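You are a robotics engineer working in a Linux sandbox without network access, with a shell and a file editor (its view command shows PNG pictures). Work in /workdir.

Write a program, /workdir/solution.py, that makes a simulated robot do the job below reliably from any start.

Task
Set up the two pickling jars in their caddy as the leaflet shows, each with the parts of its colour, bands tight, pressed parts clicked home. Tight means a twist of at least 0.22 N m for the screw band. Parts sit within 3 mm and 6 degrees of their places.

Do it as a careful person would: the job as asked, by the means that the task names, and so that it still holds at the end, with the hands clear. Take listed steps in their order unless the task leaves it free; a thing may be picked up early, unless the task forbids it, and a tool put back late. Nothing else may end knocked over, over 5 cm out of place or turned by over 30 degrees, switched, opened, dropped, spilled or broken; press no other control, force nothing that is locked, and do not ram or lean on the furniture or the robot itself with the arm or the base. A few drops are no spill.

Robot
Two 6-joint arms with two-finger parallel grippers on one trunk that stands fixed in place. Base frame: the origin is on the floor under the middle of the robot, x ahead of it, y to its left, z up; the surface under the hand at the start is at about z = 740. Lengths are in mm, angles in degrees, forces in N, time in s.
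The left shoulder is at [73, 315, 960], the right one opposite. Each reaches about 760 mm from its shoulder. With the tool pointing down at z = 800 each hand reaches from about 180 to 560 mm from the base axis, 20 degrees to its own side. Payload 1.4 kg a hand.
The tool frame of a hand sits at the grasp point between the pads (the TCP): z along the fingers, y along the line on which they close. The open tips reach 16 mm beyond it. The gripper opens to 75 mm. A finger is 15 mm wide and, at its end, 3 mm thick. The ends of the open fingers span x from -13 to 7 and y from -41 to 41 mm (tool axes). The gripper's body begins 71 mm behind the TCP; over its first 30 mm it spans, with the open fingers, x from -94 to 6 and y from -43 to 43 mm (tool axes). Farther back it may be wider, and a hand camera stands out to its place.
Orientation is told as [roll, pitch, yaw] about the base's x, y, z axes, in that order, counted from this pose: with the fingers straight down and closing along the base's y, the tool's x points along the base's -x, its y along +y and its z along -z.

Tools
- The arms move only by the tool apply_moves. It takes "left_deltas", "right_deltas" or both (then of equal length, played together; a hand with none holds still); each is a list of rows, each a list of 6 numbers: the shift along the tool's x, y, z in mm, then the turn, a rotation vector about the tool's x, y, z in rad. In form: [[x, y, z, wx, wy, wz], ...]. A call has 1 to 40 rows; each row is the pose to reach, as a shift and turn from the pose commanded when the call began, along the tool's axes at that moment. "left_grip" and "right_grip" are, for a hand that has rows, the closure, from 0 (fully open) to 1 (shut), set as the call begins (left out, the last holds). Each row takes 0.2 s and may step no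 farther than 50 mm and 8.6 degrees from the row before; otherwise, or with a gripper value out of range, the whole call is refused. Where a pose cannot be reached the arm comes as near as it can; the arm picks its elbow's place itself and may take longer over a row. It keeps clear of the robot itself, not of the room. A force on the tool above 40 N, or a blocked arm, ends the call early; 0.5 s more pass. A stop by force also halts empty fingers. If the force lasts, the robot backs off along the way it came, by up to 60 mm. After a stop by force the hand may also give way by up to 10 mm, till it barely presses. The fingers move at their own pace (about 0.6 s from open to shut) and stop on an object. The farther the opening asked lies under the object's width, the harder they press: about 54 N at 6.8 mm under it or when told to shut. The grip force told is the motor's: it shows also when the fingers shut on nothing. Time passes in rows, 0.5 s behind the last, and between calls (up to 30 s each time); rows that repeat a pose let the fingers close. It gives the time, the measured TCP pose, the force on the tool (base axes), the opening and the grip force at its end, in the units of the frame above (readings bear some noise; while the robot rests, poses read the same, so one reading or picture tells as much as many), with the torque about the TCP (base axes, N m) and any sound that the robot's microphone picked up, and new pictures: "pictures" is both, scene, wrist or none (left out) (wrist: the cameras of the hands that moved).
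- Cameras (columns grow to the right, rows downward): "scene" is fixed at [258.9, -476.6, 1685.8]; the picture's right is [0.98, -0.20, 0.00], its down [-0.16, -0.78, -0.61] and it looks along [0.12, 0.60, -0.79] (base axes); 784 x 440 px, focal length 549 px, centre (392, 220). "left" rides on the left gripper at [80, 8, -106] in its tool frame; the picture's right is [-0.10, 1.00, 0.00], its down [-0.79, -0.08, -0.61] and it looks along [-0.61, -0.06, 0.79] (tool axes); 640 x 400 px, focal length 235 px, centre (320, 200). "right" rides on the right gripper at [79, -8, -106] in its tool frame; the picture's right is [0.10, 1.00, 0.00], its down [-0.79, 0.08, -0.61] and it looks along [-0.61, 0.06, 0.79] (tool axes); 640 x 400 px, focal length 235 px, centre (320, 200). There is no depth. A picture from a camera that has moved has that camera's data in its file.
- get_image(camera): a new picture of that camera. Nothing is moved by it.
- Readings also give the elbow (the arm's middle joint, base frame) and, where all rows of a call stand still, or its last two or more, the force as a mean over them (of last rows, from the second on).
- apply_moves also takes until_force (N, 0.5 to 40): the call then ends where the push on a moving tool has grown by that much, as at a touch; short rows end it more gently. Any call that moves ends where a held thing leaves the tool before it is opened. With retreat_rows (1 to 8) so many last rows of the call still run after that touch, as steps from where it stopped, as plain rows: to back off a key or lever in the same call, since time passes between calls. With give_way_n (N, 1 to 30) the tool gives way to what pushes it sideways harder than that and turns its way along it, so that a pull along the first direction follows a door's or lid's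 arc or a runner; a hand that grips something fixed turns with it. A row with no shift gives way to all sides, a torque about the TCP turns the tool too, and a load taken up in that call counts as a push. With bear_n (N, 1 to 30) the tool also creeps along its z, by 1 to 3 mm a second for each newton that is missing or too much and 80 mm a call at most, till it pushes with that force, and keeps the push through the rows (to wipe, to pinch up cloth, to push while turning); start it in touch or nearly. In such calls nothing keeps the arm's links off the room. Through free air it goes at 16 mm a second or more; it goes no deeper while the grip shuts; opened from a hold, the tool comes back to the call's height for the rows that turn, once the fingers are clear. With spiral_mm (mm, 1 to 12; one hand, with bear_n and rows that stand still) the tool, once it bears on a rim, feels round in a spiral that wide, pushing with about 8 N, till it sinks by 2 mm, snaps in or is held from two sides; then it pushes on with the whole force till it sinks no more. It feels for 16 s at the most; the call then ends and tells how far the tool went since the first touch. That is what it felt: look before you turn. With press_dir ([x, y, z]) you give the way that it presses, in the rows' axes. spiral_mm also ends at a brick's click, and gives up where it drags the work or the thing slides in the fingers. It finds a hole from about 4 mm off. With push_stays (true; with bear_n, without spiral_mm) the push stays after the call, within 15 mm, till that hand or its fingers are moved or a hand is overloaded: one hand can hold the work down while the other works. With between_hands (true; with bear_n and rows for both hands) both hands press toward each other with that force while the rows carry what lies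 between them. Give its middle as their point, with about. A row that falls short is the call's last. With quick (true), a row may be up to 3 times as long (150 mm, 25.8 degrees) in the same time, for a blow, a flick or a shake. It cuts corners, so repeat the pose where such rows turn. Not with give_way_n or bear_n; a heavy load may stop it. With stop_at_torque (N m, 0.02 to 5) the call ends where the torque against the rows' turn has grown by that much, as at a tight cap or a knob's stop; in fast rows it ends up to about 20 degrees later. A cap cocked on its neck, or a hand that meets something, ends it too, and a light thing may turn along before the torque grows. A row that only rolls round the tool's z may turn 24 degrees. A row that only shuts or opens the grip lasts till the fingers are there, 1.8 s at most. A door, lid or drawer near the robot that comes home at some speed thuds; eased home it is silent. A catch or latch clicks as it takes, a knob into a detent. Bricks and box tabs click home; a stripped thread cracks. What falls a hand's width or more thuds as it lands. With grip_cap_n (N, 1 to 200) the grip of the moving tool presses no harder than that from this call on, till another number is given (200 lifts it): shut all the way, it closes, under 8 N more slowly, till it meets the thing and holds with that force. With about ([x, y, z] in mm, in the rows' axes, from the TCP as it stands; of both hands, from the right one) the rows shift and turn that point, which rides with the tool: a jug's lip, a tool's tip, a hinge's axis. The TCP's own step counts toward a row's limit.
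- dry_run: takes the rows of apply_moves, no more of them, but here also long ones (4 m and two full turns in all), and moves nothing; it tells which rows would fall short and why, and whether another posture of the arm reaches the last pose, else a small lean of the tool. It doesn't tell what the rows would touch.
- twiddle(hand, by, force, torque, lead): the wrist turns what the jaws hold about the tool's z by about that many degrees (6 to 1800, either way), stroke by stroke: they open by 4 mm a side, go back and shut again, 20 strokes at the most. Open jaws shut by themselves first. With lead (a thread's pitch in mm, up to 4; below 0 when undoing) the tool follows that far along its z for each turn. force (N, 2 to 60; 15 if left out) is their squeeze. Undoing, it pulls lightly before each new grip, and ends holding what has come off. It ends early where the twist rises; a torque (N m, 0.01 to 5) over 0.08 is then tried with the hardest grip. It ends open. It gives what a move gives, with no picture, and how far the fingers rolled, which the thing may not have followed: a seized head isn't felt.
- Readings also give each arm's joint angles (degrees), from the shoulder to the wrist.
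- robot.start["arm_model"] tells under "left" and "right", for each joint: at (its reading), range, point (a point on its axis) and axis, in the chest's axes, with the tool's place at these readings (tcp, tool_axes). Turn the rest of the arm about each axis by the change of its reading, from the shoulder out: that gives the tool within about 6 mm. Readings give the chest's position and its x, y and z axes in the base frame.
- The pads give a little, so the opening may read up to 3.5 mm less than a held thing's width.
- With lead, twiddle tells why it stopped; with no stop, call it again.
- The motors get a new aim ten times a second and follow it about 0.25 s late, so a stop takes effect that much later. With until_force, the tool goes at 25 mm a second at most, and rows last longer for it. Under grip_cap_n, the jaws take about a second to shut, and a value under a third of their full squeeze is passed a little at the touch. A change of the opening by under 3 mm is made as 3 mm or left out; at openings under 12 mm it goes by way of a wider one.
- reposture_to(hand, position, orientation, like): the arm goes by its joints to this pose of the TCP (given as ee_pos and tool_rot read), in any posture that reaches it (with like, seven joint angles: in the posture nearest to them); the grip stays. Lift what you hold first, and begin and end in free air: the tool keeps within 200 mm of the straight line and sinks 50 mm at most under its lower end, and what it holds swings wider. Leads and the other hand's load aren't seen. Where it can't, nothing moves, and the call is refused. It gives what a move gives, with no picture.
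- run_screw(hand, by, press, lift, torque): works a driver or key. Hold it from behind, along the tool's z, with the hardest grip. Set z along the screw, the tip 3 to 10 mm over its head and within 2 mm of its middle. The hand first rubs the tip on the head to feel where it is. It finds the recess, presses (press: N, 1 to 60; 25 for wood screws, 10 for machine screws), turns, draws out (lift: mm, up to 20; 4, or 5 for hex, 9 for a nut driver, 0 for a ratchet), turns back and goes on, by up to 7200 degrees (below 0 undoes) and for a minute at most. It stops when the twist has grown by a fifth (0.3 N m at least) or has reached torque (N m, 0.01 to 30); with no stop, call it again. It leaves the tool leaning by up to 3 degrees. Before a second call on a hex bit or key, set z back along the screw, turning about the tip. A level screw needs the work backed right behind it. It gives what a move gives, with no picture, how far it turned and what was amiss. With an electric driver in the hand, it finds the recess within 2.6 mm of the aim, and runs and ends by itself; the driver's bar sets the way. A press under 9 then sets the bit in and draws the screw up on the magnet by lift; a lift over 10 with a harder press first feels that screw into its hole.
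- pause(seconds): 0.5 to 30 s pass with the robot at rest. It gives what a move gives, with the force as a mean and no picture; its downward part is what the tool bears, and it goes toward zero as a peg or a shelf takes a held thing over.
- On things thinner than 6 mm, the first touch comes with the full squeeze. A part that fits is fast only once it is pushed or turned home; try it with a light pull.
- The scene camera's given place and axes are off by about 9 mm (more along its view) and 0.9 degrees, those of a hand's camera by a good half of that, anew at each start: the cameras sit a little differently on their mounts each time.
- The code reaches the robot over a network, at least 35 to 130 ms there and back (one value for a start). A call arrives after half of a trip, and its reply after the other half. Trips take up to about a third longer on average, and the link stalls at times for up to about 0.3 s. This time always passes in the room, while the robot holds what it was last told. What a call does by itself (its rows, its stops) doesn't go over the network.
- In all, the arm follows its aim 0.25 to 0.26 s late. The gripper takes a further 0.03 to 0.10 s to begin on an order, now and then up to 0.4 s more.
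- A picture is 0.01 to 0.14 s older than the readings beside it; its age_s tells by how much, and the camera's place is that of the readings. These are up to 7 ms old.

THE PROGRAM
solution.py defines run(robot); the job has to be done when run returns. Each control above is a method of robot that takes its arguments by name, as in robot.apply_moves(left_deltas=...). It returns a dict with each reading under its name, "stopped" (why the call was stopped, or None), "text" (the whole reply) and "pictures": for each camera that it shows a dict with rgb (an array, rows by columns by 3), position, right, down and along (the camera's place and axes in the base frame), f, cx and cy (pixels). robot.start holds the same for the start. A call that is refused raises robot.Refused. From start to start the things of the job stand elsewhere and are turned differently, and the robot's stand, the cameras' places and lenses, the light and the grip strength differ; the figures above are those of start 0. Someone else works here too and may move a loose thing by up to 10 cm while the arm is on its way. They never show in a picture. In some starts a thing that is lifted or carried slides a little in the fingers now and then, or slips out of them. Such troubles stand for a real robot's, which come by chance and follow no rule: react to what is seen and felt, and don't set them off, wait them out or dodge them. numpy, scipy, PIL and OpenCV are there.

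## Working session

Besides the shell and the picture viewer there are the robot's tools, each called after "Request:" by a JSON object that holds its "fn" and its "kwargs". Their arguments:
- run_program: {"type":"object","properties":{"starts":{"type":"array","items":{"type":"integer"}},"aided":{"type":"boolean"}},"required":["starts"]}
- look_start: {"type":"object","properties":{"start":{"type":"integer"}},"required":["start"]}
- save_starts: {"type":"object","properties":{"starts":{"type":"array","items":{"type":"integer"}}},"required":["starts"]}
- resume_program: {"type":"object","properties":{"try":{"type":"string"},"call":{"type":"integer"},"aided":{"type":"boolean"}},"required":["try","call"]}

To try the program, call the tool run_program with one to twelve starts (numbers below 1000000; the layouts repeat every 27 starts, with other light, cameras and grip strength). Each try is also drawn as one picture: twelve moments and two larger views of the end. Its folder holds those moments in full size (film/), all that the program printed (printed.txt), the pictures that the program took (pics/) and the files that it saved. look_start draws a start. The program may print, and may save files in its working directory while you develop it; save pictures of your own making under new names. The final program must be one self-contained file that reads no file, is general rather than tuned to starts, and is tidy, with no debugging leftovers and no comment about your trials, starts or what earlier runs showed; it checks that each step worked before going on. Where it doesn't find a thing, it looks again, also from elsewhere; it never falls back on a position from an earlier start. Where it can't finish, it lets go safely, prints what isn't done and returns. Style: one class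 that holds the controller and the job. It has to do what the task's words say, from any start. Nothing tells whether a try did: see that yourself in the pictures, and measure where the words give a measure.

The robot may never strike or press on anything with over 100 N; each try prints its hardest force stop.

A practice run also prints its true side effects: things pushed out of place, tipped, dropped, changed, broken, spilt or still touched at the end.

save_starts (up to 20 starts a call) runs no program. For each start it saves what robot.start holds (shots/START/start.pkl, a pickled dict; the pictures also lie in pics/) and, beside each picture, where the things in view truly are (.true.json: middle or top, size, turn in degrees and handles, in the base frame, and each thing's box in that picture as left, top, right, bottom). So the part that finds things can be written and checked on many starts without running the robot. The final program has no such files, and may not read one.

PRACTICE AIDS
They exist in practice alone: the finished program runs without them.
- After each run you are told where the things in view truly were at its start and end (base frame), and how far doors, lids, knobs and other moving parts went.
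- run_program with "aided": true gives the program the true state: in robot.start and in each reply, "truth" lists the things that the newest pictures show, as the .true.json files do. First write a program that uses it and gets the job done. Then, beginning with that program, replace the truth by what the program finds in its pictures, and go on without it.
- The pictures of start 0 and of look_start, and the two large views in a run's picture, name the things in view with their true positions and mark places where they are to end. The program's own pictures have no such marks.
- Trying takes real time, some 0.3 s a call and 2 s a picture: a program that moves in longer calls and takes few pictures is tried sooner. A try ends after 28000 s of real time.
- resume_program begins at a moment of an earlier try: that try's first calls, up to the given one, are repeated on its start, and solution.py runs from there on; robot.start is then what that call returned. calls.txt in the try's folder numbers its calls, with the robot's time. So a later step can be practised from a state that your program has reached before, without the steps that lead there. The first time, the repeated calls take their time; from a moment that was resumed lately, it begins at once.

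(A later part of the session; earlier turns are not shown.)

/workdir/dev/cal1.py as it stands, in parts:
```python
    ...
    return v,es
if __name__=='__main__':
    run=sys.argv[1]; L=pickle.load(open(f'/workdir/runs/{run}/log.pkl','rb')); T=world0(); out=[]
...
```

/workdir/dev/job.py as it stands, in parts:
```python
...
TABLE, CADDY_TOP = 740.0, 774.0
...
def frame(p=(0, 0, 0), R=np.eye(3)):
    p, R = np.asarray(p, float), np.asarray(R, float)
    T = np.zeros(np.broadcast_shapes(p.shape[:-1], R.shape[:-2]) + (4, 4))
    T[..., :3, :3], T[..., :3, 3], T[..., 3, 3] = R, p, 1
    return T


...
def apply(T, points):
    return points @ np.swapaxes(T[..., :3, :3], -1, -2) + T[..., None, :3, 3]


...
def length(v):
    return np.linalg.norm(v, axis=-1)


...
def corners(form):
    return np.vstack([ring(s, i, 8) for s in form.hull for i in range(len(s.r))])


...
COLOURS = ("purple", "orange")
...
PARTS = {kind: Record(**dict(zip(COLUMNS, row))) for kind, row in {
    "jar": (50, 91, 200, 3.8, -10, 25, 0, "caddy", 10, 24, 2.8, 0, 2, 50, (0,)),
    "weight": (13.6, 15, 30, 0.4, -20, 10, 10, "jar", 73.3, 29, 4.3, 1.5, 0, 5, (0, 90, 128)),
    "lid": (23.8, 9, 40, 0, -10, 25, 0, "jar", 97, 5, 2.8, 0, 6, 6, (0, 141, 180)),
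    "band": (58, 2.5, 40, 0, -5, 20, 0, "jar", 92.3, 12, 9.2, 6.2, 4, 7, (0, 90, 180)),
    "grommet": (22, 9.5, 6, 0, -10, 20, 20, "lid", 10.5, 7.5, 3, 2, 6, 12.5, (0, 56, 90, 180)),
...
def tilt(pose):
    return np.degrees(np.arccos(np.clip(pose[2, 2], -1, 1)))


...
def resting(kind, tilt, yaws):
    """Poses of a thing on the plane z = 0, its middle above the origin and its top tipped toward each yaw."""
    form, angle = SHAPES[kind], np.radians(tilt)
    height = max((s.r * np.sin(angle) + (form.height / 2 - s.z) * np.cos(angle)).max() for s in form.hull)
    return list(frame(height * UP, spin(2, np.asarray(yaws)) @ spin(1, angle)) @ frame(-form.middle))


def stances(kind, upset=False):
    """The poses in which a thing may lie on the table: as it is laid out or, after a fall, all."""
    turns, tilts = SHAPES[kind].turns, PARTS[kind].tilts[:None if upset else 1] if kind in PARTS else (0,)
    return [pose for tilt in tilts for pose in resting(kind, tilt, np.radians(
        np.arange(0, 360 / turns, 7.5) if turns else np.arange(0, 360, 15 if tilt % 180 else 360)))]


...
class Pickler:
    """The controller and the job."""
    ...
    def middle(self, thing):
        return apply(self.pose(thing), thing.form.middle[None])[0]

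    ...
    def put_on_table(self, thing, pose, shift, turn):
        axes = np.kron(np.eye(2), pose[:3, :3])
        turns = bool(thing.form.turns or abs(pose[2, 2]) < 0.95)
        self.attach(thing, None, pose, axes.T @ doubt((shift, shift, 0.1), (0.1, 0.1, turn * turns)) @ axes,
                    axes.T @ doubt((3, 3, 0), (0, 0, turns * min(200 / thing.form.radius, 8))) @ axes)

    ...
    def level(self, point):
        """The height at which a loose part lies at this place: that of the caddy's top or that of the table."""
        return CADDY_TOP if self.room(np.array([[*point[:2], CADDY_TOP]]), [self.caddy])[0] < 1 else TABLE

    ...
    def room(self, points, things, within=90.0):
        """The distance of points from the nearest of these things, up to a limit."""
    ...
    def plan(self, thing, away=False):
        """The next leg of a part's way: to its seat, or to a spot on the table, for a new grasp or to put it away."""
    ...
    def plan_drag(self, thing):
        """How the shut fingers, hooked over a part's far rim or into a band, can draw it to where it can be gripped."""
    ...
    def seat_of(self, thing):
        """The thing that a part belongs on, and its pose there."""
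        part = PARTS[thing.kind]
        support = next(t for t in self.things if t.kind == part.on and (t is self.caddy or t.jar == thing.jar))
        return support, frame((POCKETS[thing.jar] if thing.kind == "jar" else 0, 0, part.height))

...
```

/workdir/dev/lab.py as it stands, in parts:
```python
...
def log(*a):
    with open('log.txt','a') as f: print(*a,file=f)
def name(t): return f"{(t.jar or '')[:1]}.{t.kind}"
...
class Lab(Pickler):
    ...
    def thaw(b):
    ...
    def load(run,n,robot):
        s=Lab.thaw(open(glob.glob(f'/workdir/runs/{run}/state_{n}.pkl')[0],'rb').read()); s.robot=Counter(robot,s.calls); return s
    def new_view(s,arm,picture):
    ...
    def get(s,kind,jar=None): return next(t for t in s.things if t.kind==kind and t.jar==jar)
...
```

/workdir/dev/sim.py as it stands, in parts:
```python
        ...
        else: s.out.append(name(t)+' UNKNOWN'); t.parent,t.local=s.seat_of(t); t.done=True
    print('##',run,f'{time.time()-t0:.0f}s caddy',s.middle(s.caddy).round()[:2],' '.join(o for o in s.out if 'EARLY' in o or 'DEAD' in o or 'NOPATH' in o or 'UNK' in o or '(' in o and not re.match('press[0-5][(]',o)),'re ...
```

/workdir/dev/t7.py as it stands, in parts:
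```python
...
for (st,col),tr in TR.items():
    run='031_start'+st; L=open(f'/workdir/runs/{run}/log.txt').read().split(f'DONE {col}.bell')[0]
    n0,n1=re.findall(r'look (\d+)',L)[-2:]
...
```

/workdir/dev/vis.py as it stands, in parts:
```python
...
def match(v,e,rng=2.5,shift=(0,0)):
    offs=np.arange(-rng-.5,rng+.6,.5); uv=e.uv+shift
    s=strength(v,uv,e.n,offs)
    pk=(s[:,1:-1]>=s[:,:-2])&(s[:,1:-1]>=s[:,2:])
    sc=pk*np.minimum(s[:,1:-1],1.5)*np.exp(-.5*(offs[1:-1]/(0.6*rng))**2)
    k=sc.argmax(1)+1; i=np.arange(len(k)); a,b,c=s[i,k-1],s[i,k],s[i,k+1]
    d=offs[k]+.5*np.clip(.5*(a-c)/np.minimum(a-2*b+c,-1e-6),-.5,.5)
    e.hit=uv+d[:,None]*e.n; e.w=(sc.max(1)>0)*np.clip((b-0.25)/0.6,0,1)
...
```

```bash
cd /workdir/dev; cat > t_mc.py <<'EOF'
"""Drops a part at random on or beside the caddy in a saved state; counts how often the planner has a way to get it."""
from lab import *
import re
def states(run):
    out={}
    for l in open(f'/workdir/runs/{run}/log.txt'):
        m=re.match(r'== (\w)\.(\w+) at call (\d+)',l)
        if m: out.setdefault((m[1],m[2]),[]).append(int(m[3]))
    return out
def case(run,kind,col,rng,where):
    for n in states(run).get((col[0],kind),[]):
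        c=Lab.thaw(open(f'/workdir/runs/{run}/state_{n}.pkl','rb').read()); t=c.get(kind,col)
        if c.seat_of(t)[0].done and t.parent is None and not any(a.held for a in c.arms) and all(o.done for o in c.order[:c.order.index(t)]): break
    else: return None
    c.quiet=True; C=c.pose(c.caddy); S=stances(kind,True); tl=PARTS[kind].tilts
    for _ in range(1000):
        p=rng.uniform(-1,1,2)*([125,55] if where=='top' else [175,105]); P=(C@[*p,0,1])[:3]
        lev=c.level(P)
        if (lev>TABLE)!=(where=='top'): continue
        pose=frame([*P[:2],lev])@resting(kind,tl[rng.integers(len(tl))],[rng.uniform(0,6.28)])[0]
        body=apply(pose,corners(t.form)); 
        if c.room(body,[o for o in c.things if o is not t and (where!='top' or o is not c.caddy)]).min()>0 and (where!='top' or length(p)>12): break
    c.put_on_table(t,pose,1,1); t.upset=abs(tilt(pose)-tl[0])>3
    return c,t,p
if __name__=='__main__':
    rng=np.random.default_rng(int(sys.argv[1])); where=sys.argv[2]; kinds=sys.argv[3].split(','); N=int(sys.argv[4])
    runs=sorted(os.path.basename(r) for r in glob.glob('/workdir/runs/048_*')+glob.glob('/workdir/runs/050_*'))
    k=0
    while k<N:
        run,kind,col=runs[rng.integers(len(runs))],kinds[rng.integers(len(kinds))],COLOURS[rng.integers(2)]
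        r=case(run,kind,col,rng,where)
        if not r: continue
        c,t,p=r; k+=1; t0=time.time(); leg=c.plan(t); d=np.inf if leg.reached else Pickler.plan_drag(c,t).cost
        body=apply(t.local,corners(t.form))
        print(k,run,name(t),p.round(),c.middle(t).round(),'tilt',tilt(t.local).round(),'jar gap',c.room(body,c.things[:2]).min().round(),'caddy gap',c.room(body,[c.caddy]).min().round(),
              'GRASP' if leg.reached and np.isfinite(leg.cost) else 'NOWAY' if leg.reached else 'DRAG' if np.isfinite(d) else 'FAIL',round(leg.cost,1),round(d,1),f'{time.time()-t0:.0f}s',flush=True)
EOF
cmp job.py ../solution.py && echo same; (timeout 500 python t_mc.py 1 top grommet,cap,bell,airlock,weight,lid 50 > /tmp/mc_top.txt 2>&1 &) ; timeout 500 python t_mc.py 2 beside grommet,cap,bell,airlock,weight,lid 50 > /tmp/mc_side.txt 2>&1; sleep 5; cat /tmp/mc_top.txt | cut -c1-150; echo; cat /tmp/mc_side.txt | cut -c1-150
```

```text
same
1 050_start136 p.grommet [112. -21.] [ 471. -168.  782.] tilt 180.0 jar gap 5.0 caddy gap 0.0 GRASP 23.9 inf 22s
2 048_start124 p.cap [ 12. -52.] [ 421. -265.  781.] tilt 180.0 jar gap 20.0 caddy gap -0.0 GRASP 22.0 inf 8s
3 050_start132 p.weight [-24. -33.] [ 505. -217.  794.] tilt 90.0 jar gap 5.0 caddy gap 1.0 GRASP 22.3 inf 17s
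4 048_start113 p.weight [-4. 53.] [498. -84. 788.] tilt 0.0 jar gap 29.0 caddy gap -0.0 GRASP 0.7 inf 0s
5 048_start115 p.weight [  4. -42.] [ 475. -168.  794.] tilt 90.0 jar gap 24.0 caddy gap 1.0 GRASP 17.1 inf 17s
6 050_start128 o.bell [104. -51.] [503.  67. 789.] tilt 180.0 jar gap 16.0 caddy gap -0.0 GRASP 25.4 inf 18s
7 050_start125 p.bell [35. 39.] [494. -95. 789.] tilt 0.0 jar gap 4.0 caddy gap -0.0 GRASP 11.4 inf 9s
8 050_start128 o.bell [89. 40.] [413.  53. 789.] tilt 0.0 jar gap 0.0 caddy gap -0.0 GRASP 12.5 inf 9s
9 048_start121 o.bell [-123.   16.] [553.  27. 789.] tilt 0.0 jar gap 15.0 caddy gap -0.0 GRASP 12.3 inf 7s
10 048_start123 o.lid [116. -38.] [ 495. -252.  783.] tilt 0.0 jar gap 2.0 caddy gap 0.0 GRASP 3.3 inf 0s
11 050_start127 o.airlock [-124.  -26.] [499.   3. 804.] tilt 180.0 jar gap 10.0 caddy gap -1.0 GRASP 20.4 inf 4s
12 048_start124 o.bell [-11.  10.] [ 478. -233.  785.] tilt 90.0 jar gap 10.0 caddy gap 1.0 DRAG inf 80.4 4s
13 048_start120 o.bell [24. 46.] [ 472. -149.  789.] tilt 180.0 jar gap 16.0 caddy gap -0.0 GRASP 25.9 inf 18s
14 050_start130 p.airlock [ -3. -32.] [ 481. -100.  790.] tilt 90.0 jar gap 22.0 caddy gap 1.0 GRASP 10.7 inf 9s
15 048_start116 o.cap [116. -11.] [499. 138. 794.] tilt 90.0 jar gap 9.0 caddy gap 1.0 DRAG inf 8.2 5s
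16 050_start129 o.lid [122.  28.] [394.  46. 783.] tilt 180.0 jar gap 1.0 caddy gap -0.0 GRASP 21.0 inf 8s
17 048_start123 p.bell [  1. -53.] [ 507. -137.  789.] tilt 0.0 jar gap 37.0 caddy gap -0.0 GRASP 5.5 inf 0s
18 050_start125 o.weight [-73.  45.] [501.  14. 794.] tilt 90.0 jar gap 1.0 caddy gap 1.0 GRASP 27.1 inf 17s
19 050_start132 p.cap [-118.   -6.] [ 545. -127.  794.] tilt 90.0 jar gap 2.0 caddy gap 1.0 DRAG inf 7.9 2s
20 048_start116 p.bell [ 16. -12.] [497. 238. 789.] tilt 180.0 jar gap 13.0 caddy gap -0.0 DRAG inf 10.6 9s
21 050_start132 o.cap [10. 30.] [ 562. -260.  781.] tilt 0.0 jar gap 11.0 caddy gap -0.0 FAIL inf inf 4s
22 050_start125 p.airlock [113. -38.] [ 415. -171.  804.] tilt 180.0 jar gap 6.0 caddy gap -0.0 GRASP 8.5 inf 3s
23 050_start131 o.grommet [114.  50.] [ 605. -221.  785.] tilt 90.0 jar gap 21.0 caddy gap 1.0 GRASP 10.6 inf 15s
24 048_start122 o.weight [110. -53.] [449.  92. 787.] tilt 128.0 jar gap 16.0 caddy gap 0.0 GRASP 19.6 inf 17s
25 050_start129 p.bell [ 25. -26.] [459. -46. 789.] tilt 0.0 jar gap 4.0 caddy gap -0.0 GRASP 9.8 inf 10s
26 050_start132 o.cap [-29. -53.] [ 485. -209.  781.] tilt 180.0 jar gap 11.0 caddy gap -0.0 GRASP 20.5 inf 9s
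27 048_start117 p.cap [-9. 42.] [ 509. -151.  794.] tilt 90.0 jar gap 28.0 caddy gap 1.0 GRASP 20.8 inf 10s
28 050_start129 o.grommet [-110.  -45.] [ 492. -176.  782.] tilt 180.0 jar gap 12.0 caddy gap -0.0 GRASP 25.7 inf 19s
29 050_start133 o.weight [ 31. -42.] [561. -80. 788.] tilt 0.0 jar gap 2.0 caddy gap -0.0 GRASP 5.1 inf 0s
30 050_start136 o.bell [-109.   51.] [551.  53. 785.] tilt 90.0 jar gap 11.0 caddy gap 1.0 GRASP 22.2 inf 17s
31 050_start129 p.grommet [ 64. -48.] [476.  -4. 785.] tilt 90.0 jar gap 8.0 caddy gap 0.0 DRAG inf 8.5 1s
32 048_start116 o.bell [14. -0.] [509. 240. 785.] tilt 90.0 jar gap 9.0 caddy gap 0.0 DRAG inf 19.9 4s
33 048_start124 o.bell [-10.  37.] [ 505. -230.  785.] tilt 90.0 jar gap 15.0 caddy gap 1.0 FAIL inf inf 3s
34 048_start114 o.lid [-124.  -15.] [ 624. -310.  783.] tilt 0.0 jar gap 2.0 caddy gap -0.0 GRASP 12.0 inf 5s
35 048_start114 p.airlock [-108.  -46.] [ 643. -281.  790.] tilt 90.0 jar gap 14.0 caddy gap 1.0 FAIL inf inf 1s

1 048_start121 o.bell [-143.   21.] [561.  45. 755.] tilt 180.0 jar gap 35.0 caddy gap 7.0 GRASP 24.4 inf 19s
2 050_start131 p.lid [164.  38.] [ 598. -271.  754.] tilt 141.0 jar gap 49.0 caddy gap 18.0 GRASP 25.5 inf 6s
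3 048_start113 p.cap [ 4. 82.] [527. -94. 760.] tilt 90.0 jar gap 48.0 caddy gap 8.0 FAIL inf inf 1s
4 050_start136 p.cap [ 68. -82.] [ 413. -118.  760.] tilt 90.0 jar gap 33.0 caddy gap 9.0 DRAG inf 7.1 5s
5 048_start115 o.bell [63. 73.] [ 358. -115.  751.] tilt 90.0 jar gap 25.0 caddy gap 0.0 GRASP 12.2 inf 18s
6 050_start129 o.airlock [166.  19.] [398.  89. 756.] tilt 90.0 jar gap 47.0 caddy gap 19.0 GRASP 5.6 inf 0s
7 050_start132 p.bell [-115.  -67.] [ 484. -122.  755.] tilt 180.0 jar gap 34.0 caddy gap 2.0 GRASP 23.9 inf 18s
8 050_start128 p.grommet [117. -84.] [536.  80. 749.] tilt 56.0 jar gap 48.0 caddy gap 16.0 GRASP 11.9 inf 14s
9 048_start124 o.airlock [ 1. 92.] [ 562. -236.  770.] tilt 180.0 jar gap 60.0 caddy gap 20.0 GRASP 13.2 inf 5s
10 050_start132 o.lid [ 2. 98.] [ 630. -262.  754.] tilt 141.0 jar gap 59.0 caddy gap 19.0 FAIL inf inf 1s
11 048_start119 o.lid [-160.  -43.] [462.  65. 754.] tilt 141.0 jar gap 50.0 caddy gap 17.0 GRASP 26.6 inf 6s
12 050_start136 p.grommet [ -71. -103.] [395.  18. 751.] tilt 90.0 jar gap 61.0 caddy gap 35.0 GRASP 10.8 inf 20s
13 050_start133 p.weight [169. -11.] [ 581. -221.  754.] tilt 0.0 jar gap 51.0 caddy gap 24.0 GRASP 9.6 inf 4s
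14 048_start121 p.weight [-173.  -74.] [471.  89. 753.] tilt 128.0 jar gap 68.0 caddy gap 28.0 GRASP 15.5 inf 16s
15 048_start119 p.weight [59. 85.] [ 595. -151.  753.] tilt 128.0 jar gap 34.0 caddy gap 8.0 FAIL inf inf 1s
16 050_start132 o.lid [-145.  -51.] [504. -95. 754.] tilt 141.0 jar gap 31.0 caddy gap 1.0 DRAG inf 9.7 2s
17 048_start113 o.bell [166.  22.] [ 456. -252.  755.] tilt 0.0 jar gap 57.0 caddy gap 30.0 GRASP 0.5 inf 0s
18 050_start129 p.airlock [-74. -83.] [ 526. -136.  770.] tilt 180.0 jar gap 38.0 caddy gap 12.0 GRASP 17.8 inf 4s
19 048_start113 o.lid [164.  93.] [ 528. -254.  754.] tilt 141.0 jar gap 72.0 caddy gap 31.0 GRASP 21.7 inf 7s
20 048_start119 p.airlock [ 69. -87.] [ 425. -165.  770.] tilt 180.0 jar gap 41.0 caddy gap 15.0 GRASP 10.7 inf 5s
21 048_start123 p.weight [24. 97.] [ 647. -195.  753.] tilt 128.0 jar gap 52.0 caddy gap 21.0 DRAG inf 70.4 1s
22 050_start131 o.bell [53. 95.] [ 644. -155.  755.] tilt 0.0 jar gap 56.0 caddy gap 30.0 GRASP 14.3 inf 7s
23 048_start116 o.weight [-2. 87.] [596. 257. 754.] tilt 0.0 jar gap 53.0 caddy gap 13.0 GRASP 0.5 inf 0s
24 050_start131 p.weight [-106.  -91.] [444. -15. 753.] tilt 128.0 jar gap 51.0 caddy gap 23.0 GRASP 20.2 inf 13s
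25 050_start133 p.weight [-148.   51.] [669.  90. 753.] tilt 128.0 jar gap 36.0 caddy gap 1.0 DRAG inf 9.9 1s
26 050_start131 o.weight [-4. 82.] [ 626. -100.  754.] tilt 0.0 jar gap 48.0 caddy gap 8.0 GRASP 6.7 inf 0s
27 048_start122 p.lid [-76.  99.] [597. 280. 749.] tilt 180.0 jar gap 46.0 caddy gap 20.0 GRASP 27.5 inf 7s
28 048_start114 o.weight [ -82. -103.] [ 681. -232.  753.] tilt 128.0 jar gap 52.0 caddy gap 25.0 DRAG inf 68.9 1s
29 048_start119 p.lid [ 34. 103.] [ 612. -126.  749.] tilt 0.0 jar gap 50.0 caddy gap 23.0 GRASP 4.5 inf 0s
30 050_start133 p.lid [-94. -91.] [523.  48. 749.] tilt 0.0 jar gap 38.0 caddy gap 11.0 GRASP 4.2 inf 0s
31 048_start121 o.bell [-122.  -96.] [442.  43. 755.] tilt 0.0 jar gap 62.0 caddy gap 30.0 GRASP 0.5 inf 0s
32 048_start119 p.bell [56. 91.] [ 602. -148.  755.] tilt 0.0 jar gap 51.0 caddy gap 25.0 GRASP 6.3 inf 0s
33 050_start133 p.airlock [-85. -72.] [541.  37. 770.] tilt 180.0 jar gap 27.0 caddy gap 0.0 GRASP 12.3 inf 4s
34 048_start117 o.weight [ 82. -93.] [ 366. -228.  753.] tilt 128.0 jar gap 41.0 caddy gap 15.0 GRASP 19.7 inf 15s
35 048_start120 p.cap [ 83. -67.] [ 358. -207.  760.] tilt 90.0 jar gap 26.0 caddy gap 1.0 FAIL inf inf 5s
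36 048_start121 o.lid [ -99. -100.] [434.  20. 754.] tilt 141.0 jar gap 48.0 caddy gap 22.0 GRASP 26.5 inf 8s
37 048_start121 o.cap [-97.  83.] [615.  -9. 747.] tilt 0.0 jar gap 35.0 caddy gap 8.0 FAIL inf inf 1s
38 050_start132 o.lid [ -3. -90.] [ 445. -230.  749.] tilt 0.0 jar gap 51.0 caddy gap 10.0 GRASP 2.2 inf 0s
39 048_start122 o.weight [-117.  -80.] [417. 318. 754.] tilt 0.0 jar gap 38.0 caddy gap 5.0 GRASP 1.5 inf 0s
40 048_start123 p.cap [146.  88.] [ 610. -312.  760.] tilt 90.0 jar gap 61.0 caddy gap 20.0 GRASP 14.0 inf 7s
41 048_start113 o.cap [159.  58.] [ 492. -248.  760.] tilt 90.0 jar gap 52.0 caddy gap 18.0 GRASP 15.0 inf 6s
42 048_start123 p.weight [-156.   -6.] [591.   4. 753.] tilt 128.0 jar gap 43.0 caddy gap 16.0 GRASP 25.8 inf 18s
43 048_start122 o.weight [-137.   78.] [574. 342. 754.] tilt 0.0 jar gap 47.0 caddy gap 6.0 GRASP 1.8 inf 0s
44 050_start133 p.weight [ 42. -78.] [525. -90. 754.] tilt 0.0 jar gap 29.0 caddy gap 3.0 GRASP 11.3 inf 4s
45 048_start117 o.bell [-66.  79.] [550. -98. 755.] tilt 180.0 jar gap 39.0 caddy gap 13.0 GRASP 29.6 inf 21s
46 048_start117 o.weight [87. 80.] [ 537. -249.  760.] tilt 90.0 jar gap 33.0 caddy gap 7.0 FAIL inf inf 1s
47 050_start136 p.lid [163.  72.] [ 562. -222.  749.] tilt 0.0 jar gap 57.0 caddy gap 17.0 GRASP 2.7 inf 0s
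48 050_start130 p.bell [-171.  -64.] [449.  68. 755.] tilt 180.0 jar gap 73.0 caddy gap 37.0 GRASP 19.6 inf 19s
49 048_start120 p.lid [157.  76.] [ 500. -283.  749.] tilt 0.0 jar gap 57.0 caddy gap 15.0 GRASP 1.8 inf 0s
50 050_start128 o.lid [175. -41.] [493. 138. 754.] tilt 141.0 jar gap 60.0 caddy gap 32.0 GRASP 24.0 inf 7s
```

```bash
cd /workdir; cat src_v7/[a-z]_*.py | cmp - solution.py && echo same; ls runs | tail -2; pgrep -fa t_mc
```

```text
same
054_start160
054_start199
```

```bash
cd /workdir; ls runs/054_start137/film; python - <<'EOF'
import cv2,glob,numpy as np,os
tiles=[]
for s in (137,138,139,140,141,142,143,144,160,153,146):
    ps=sorted(p for p in glob.glob(f'runs/054_start{s}/pics/*.png') if 'scene' not in p and not os.path.basename(p).startswith('000'))
    ps.sort(key=lambda p:int(os.path.basename(p).split('_')[0]))
    im=cv2.imread(ps[-1])[::-1,::-1].copy()
    im=cv2.resize(im[:, 60:580],(520,400))
    cv2.putText(im,str(s),(5,28),0,1,(0,255,255),2); tiles.append(im)
tiles.append(np.zeros_like(tiles[0]))
cv2.imwrite('v/end054_a.png',np.vstack([np.hstack(tiles[i:i+3]) for i in (0,3)]))
cv2.imwrite('v/end054_b.png',np.vstack([np.hstack(tiles[i:i+3]) for i in (6,9)]))
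EOF
```

```text
00_0s.png
01_42s.png
02_102s.png
03_165s.png
04_264s.png
05_367s.png
06_457s.png
07_624s.png
08_864s.png
09_1078s.png
10_1261s.png
11_1450s.png
```

View /workdir/v/end054_a.png

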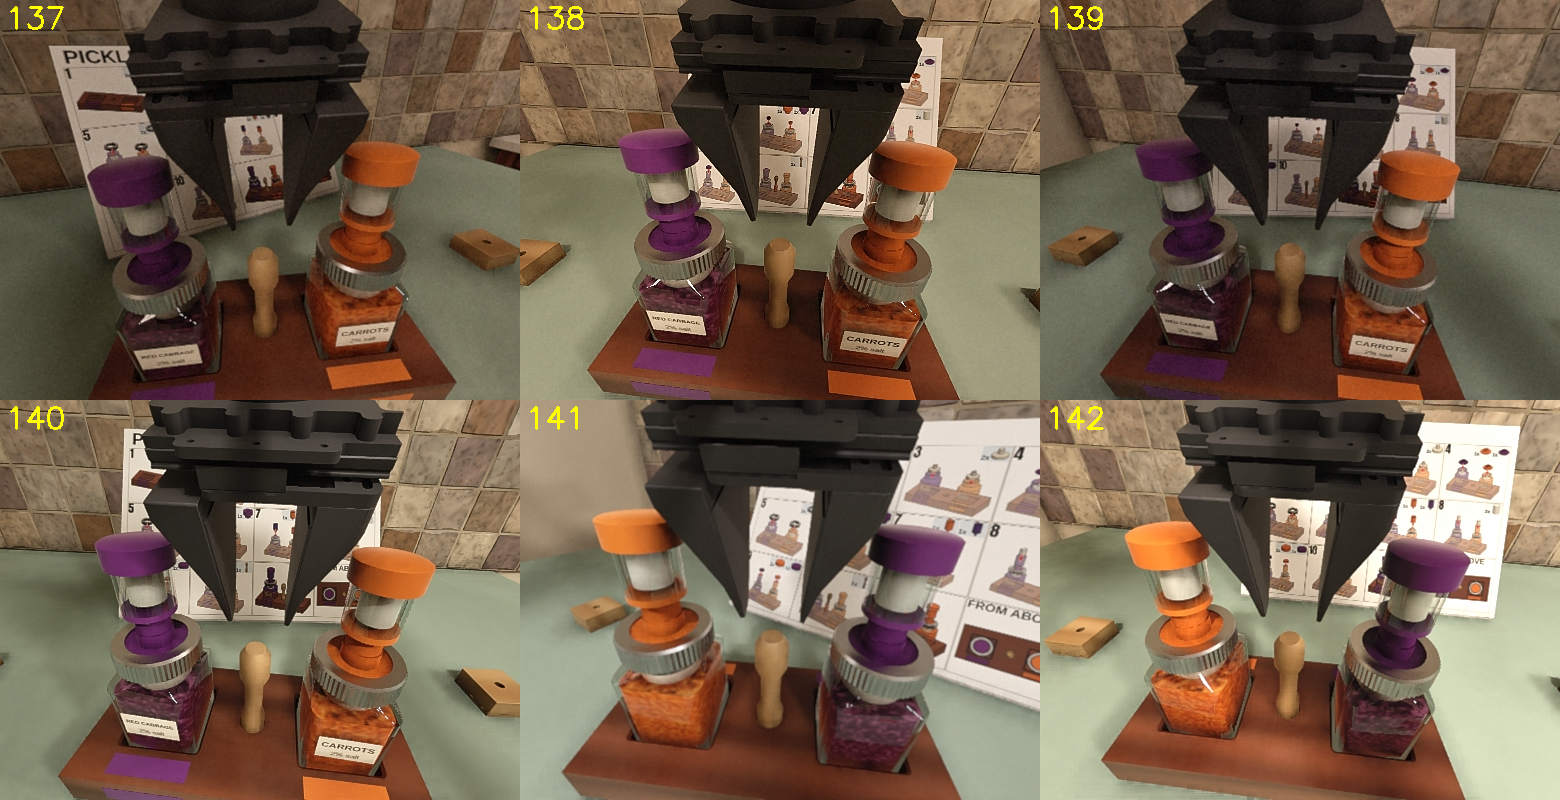

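View /workdir/v/end054_b.png

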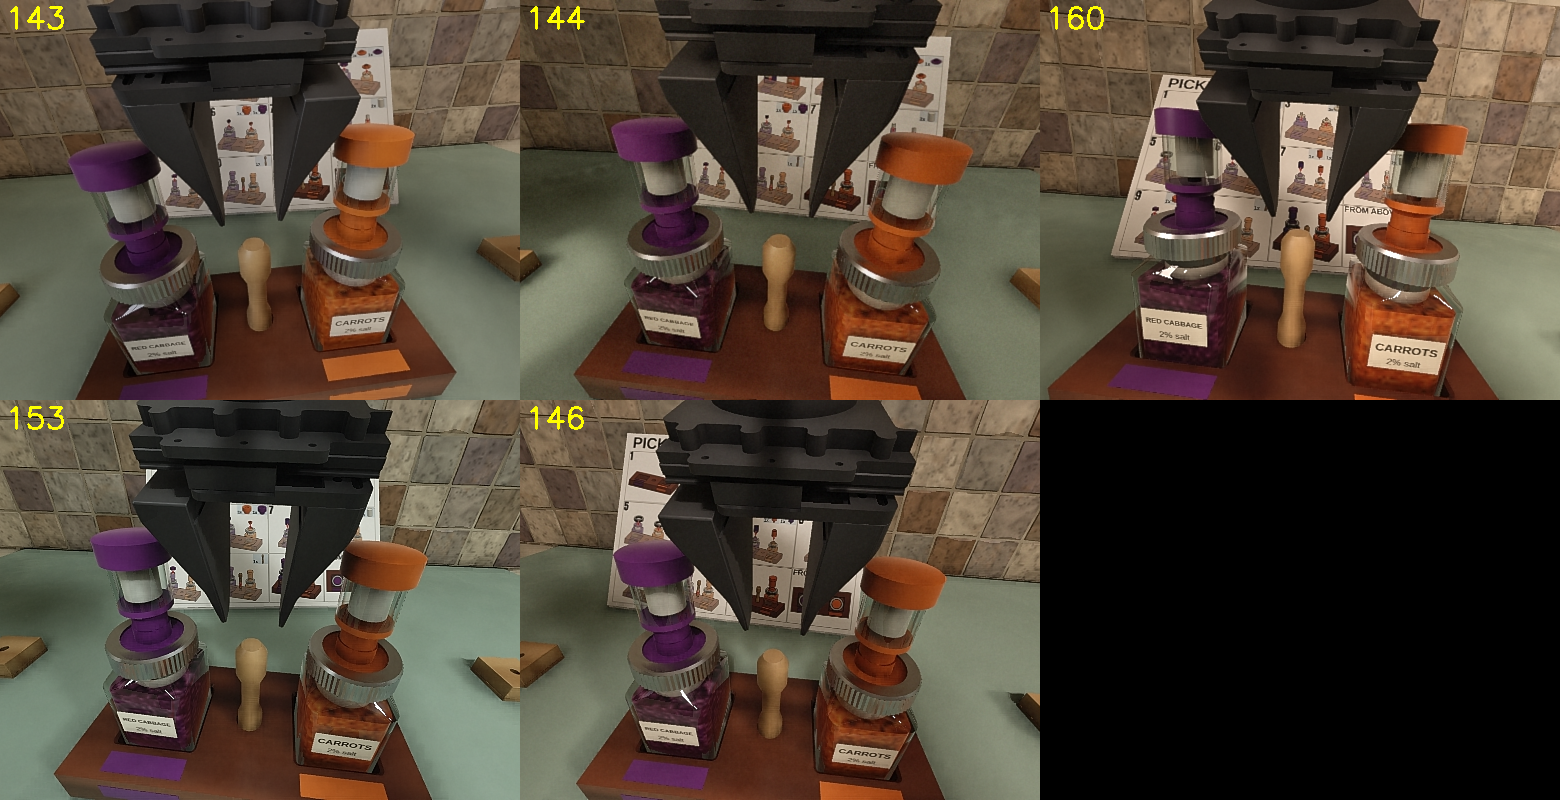

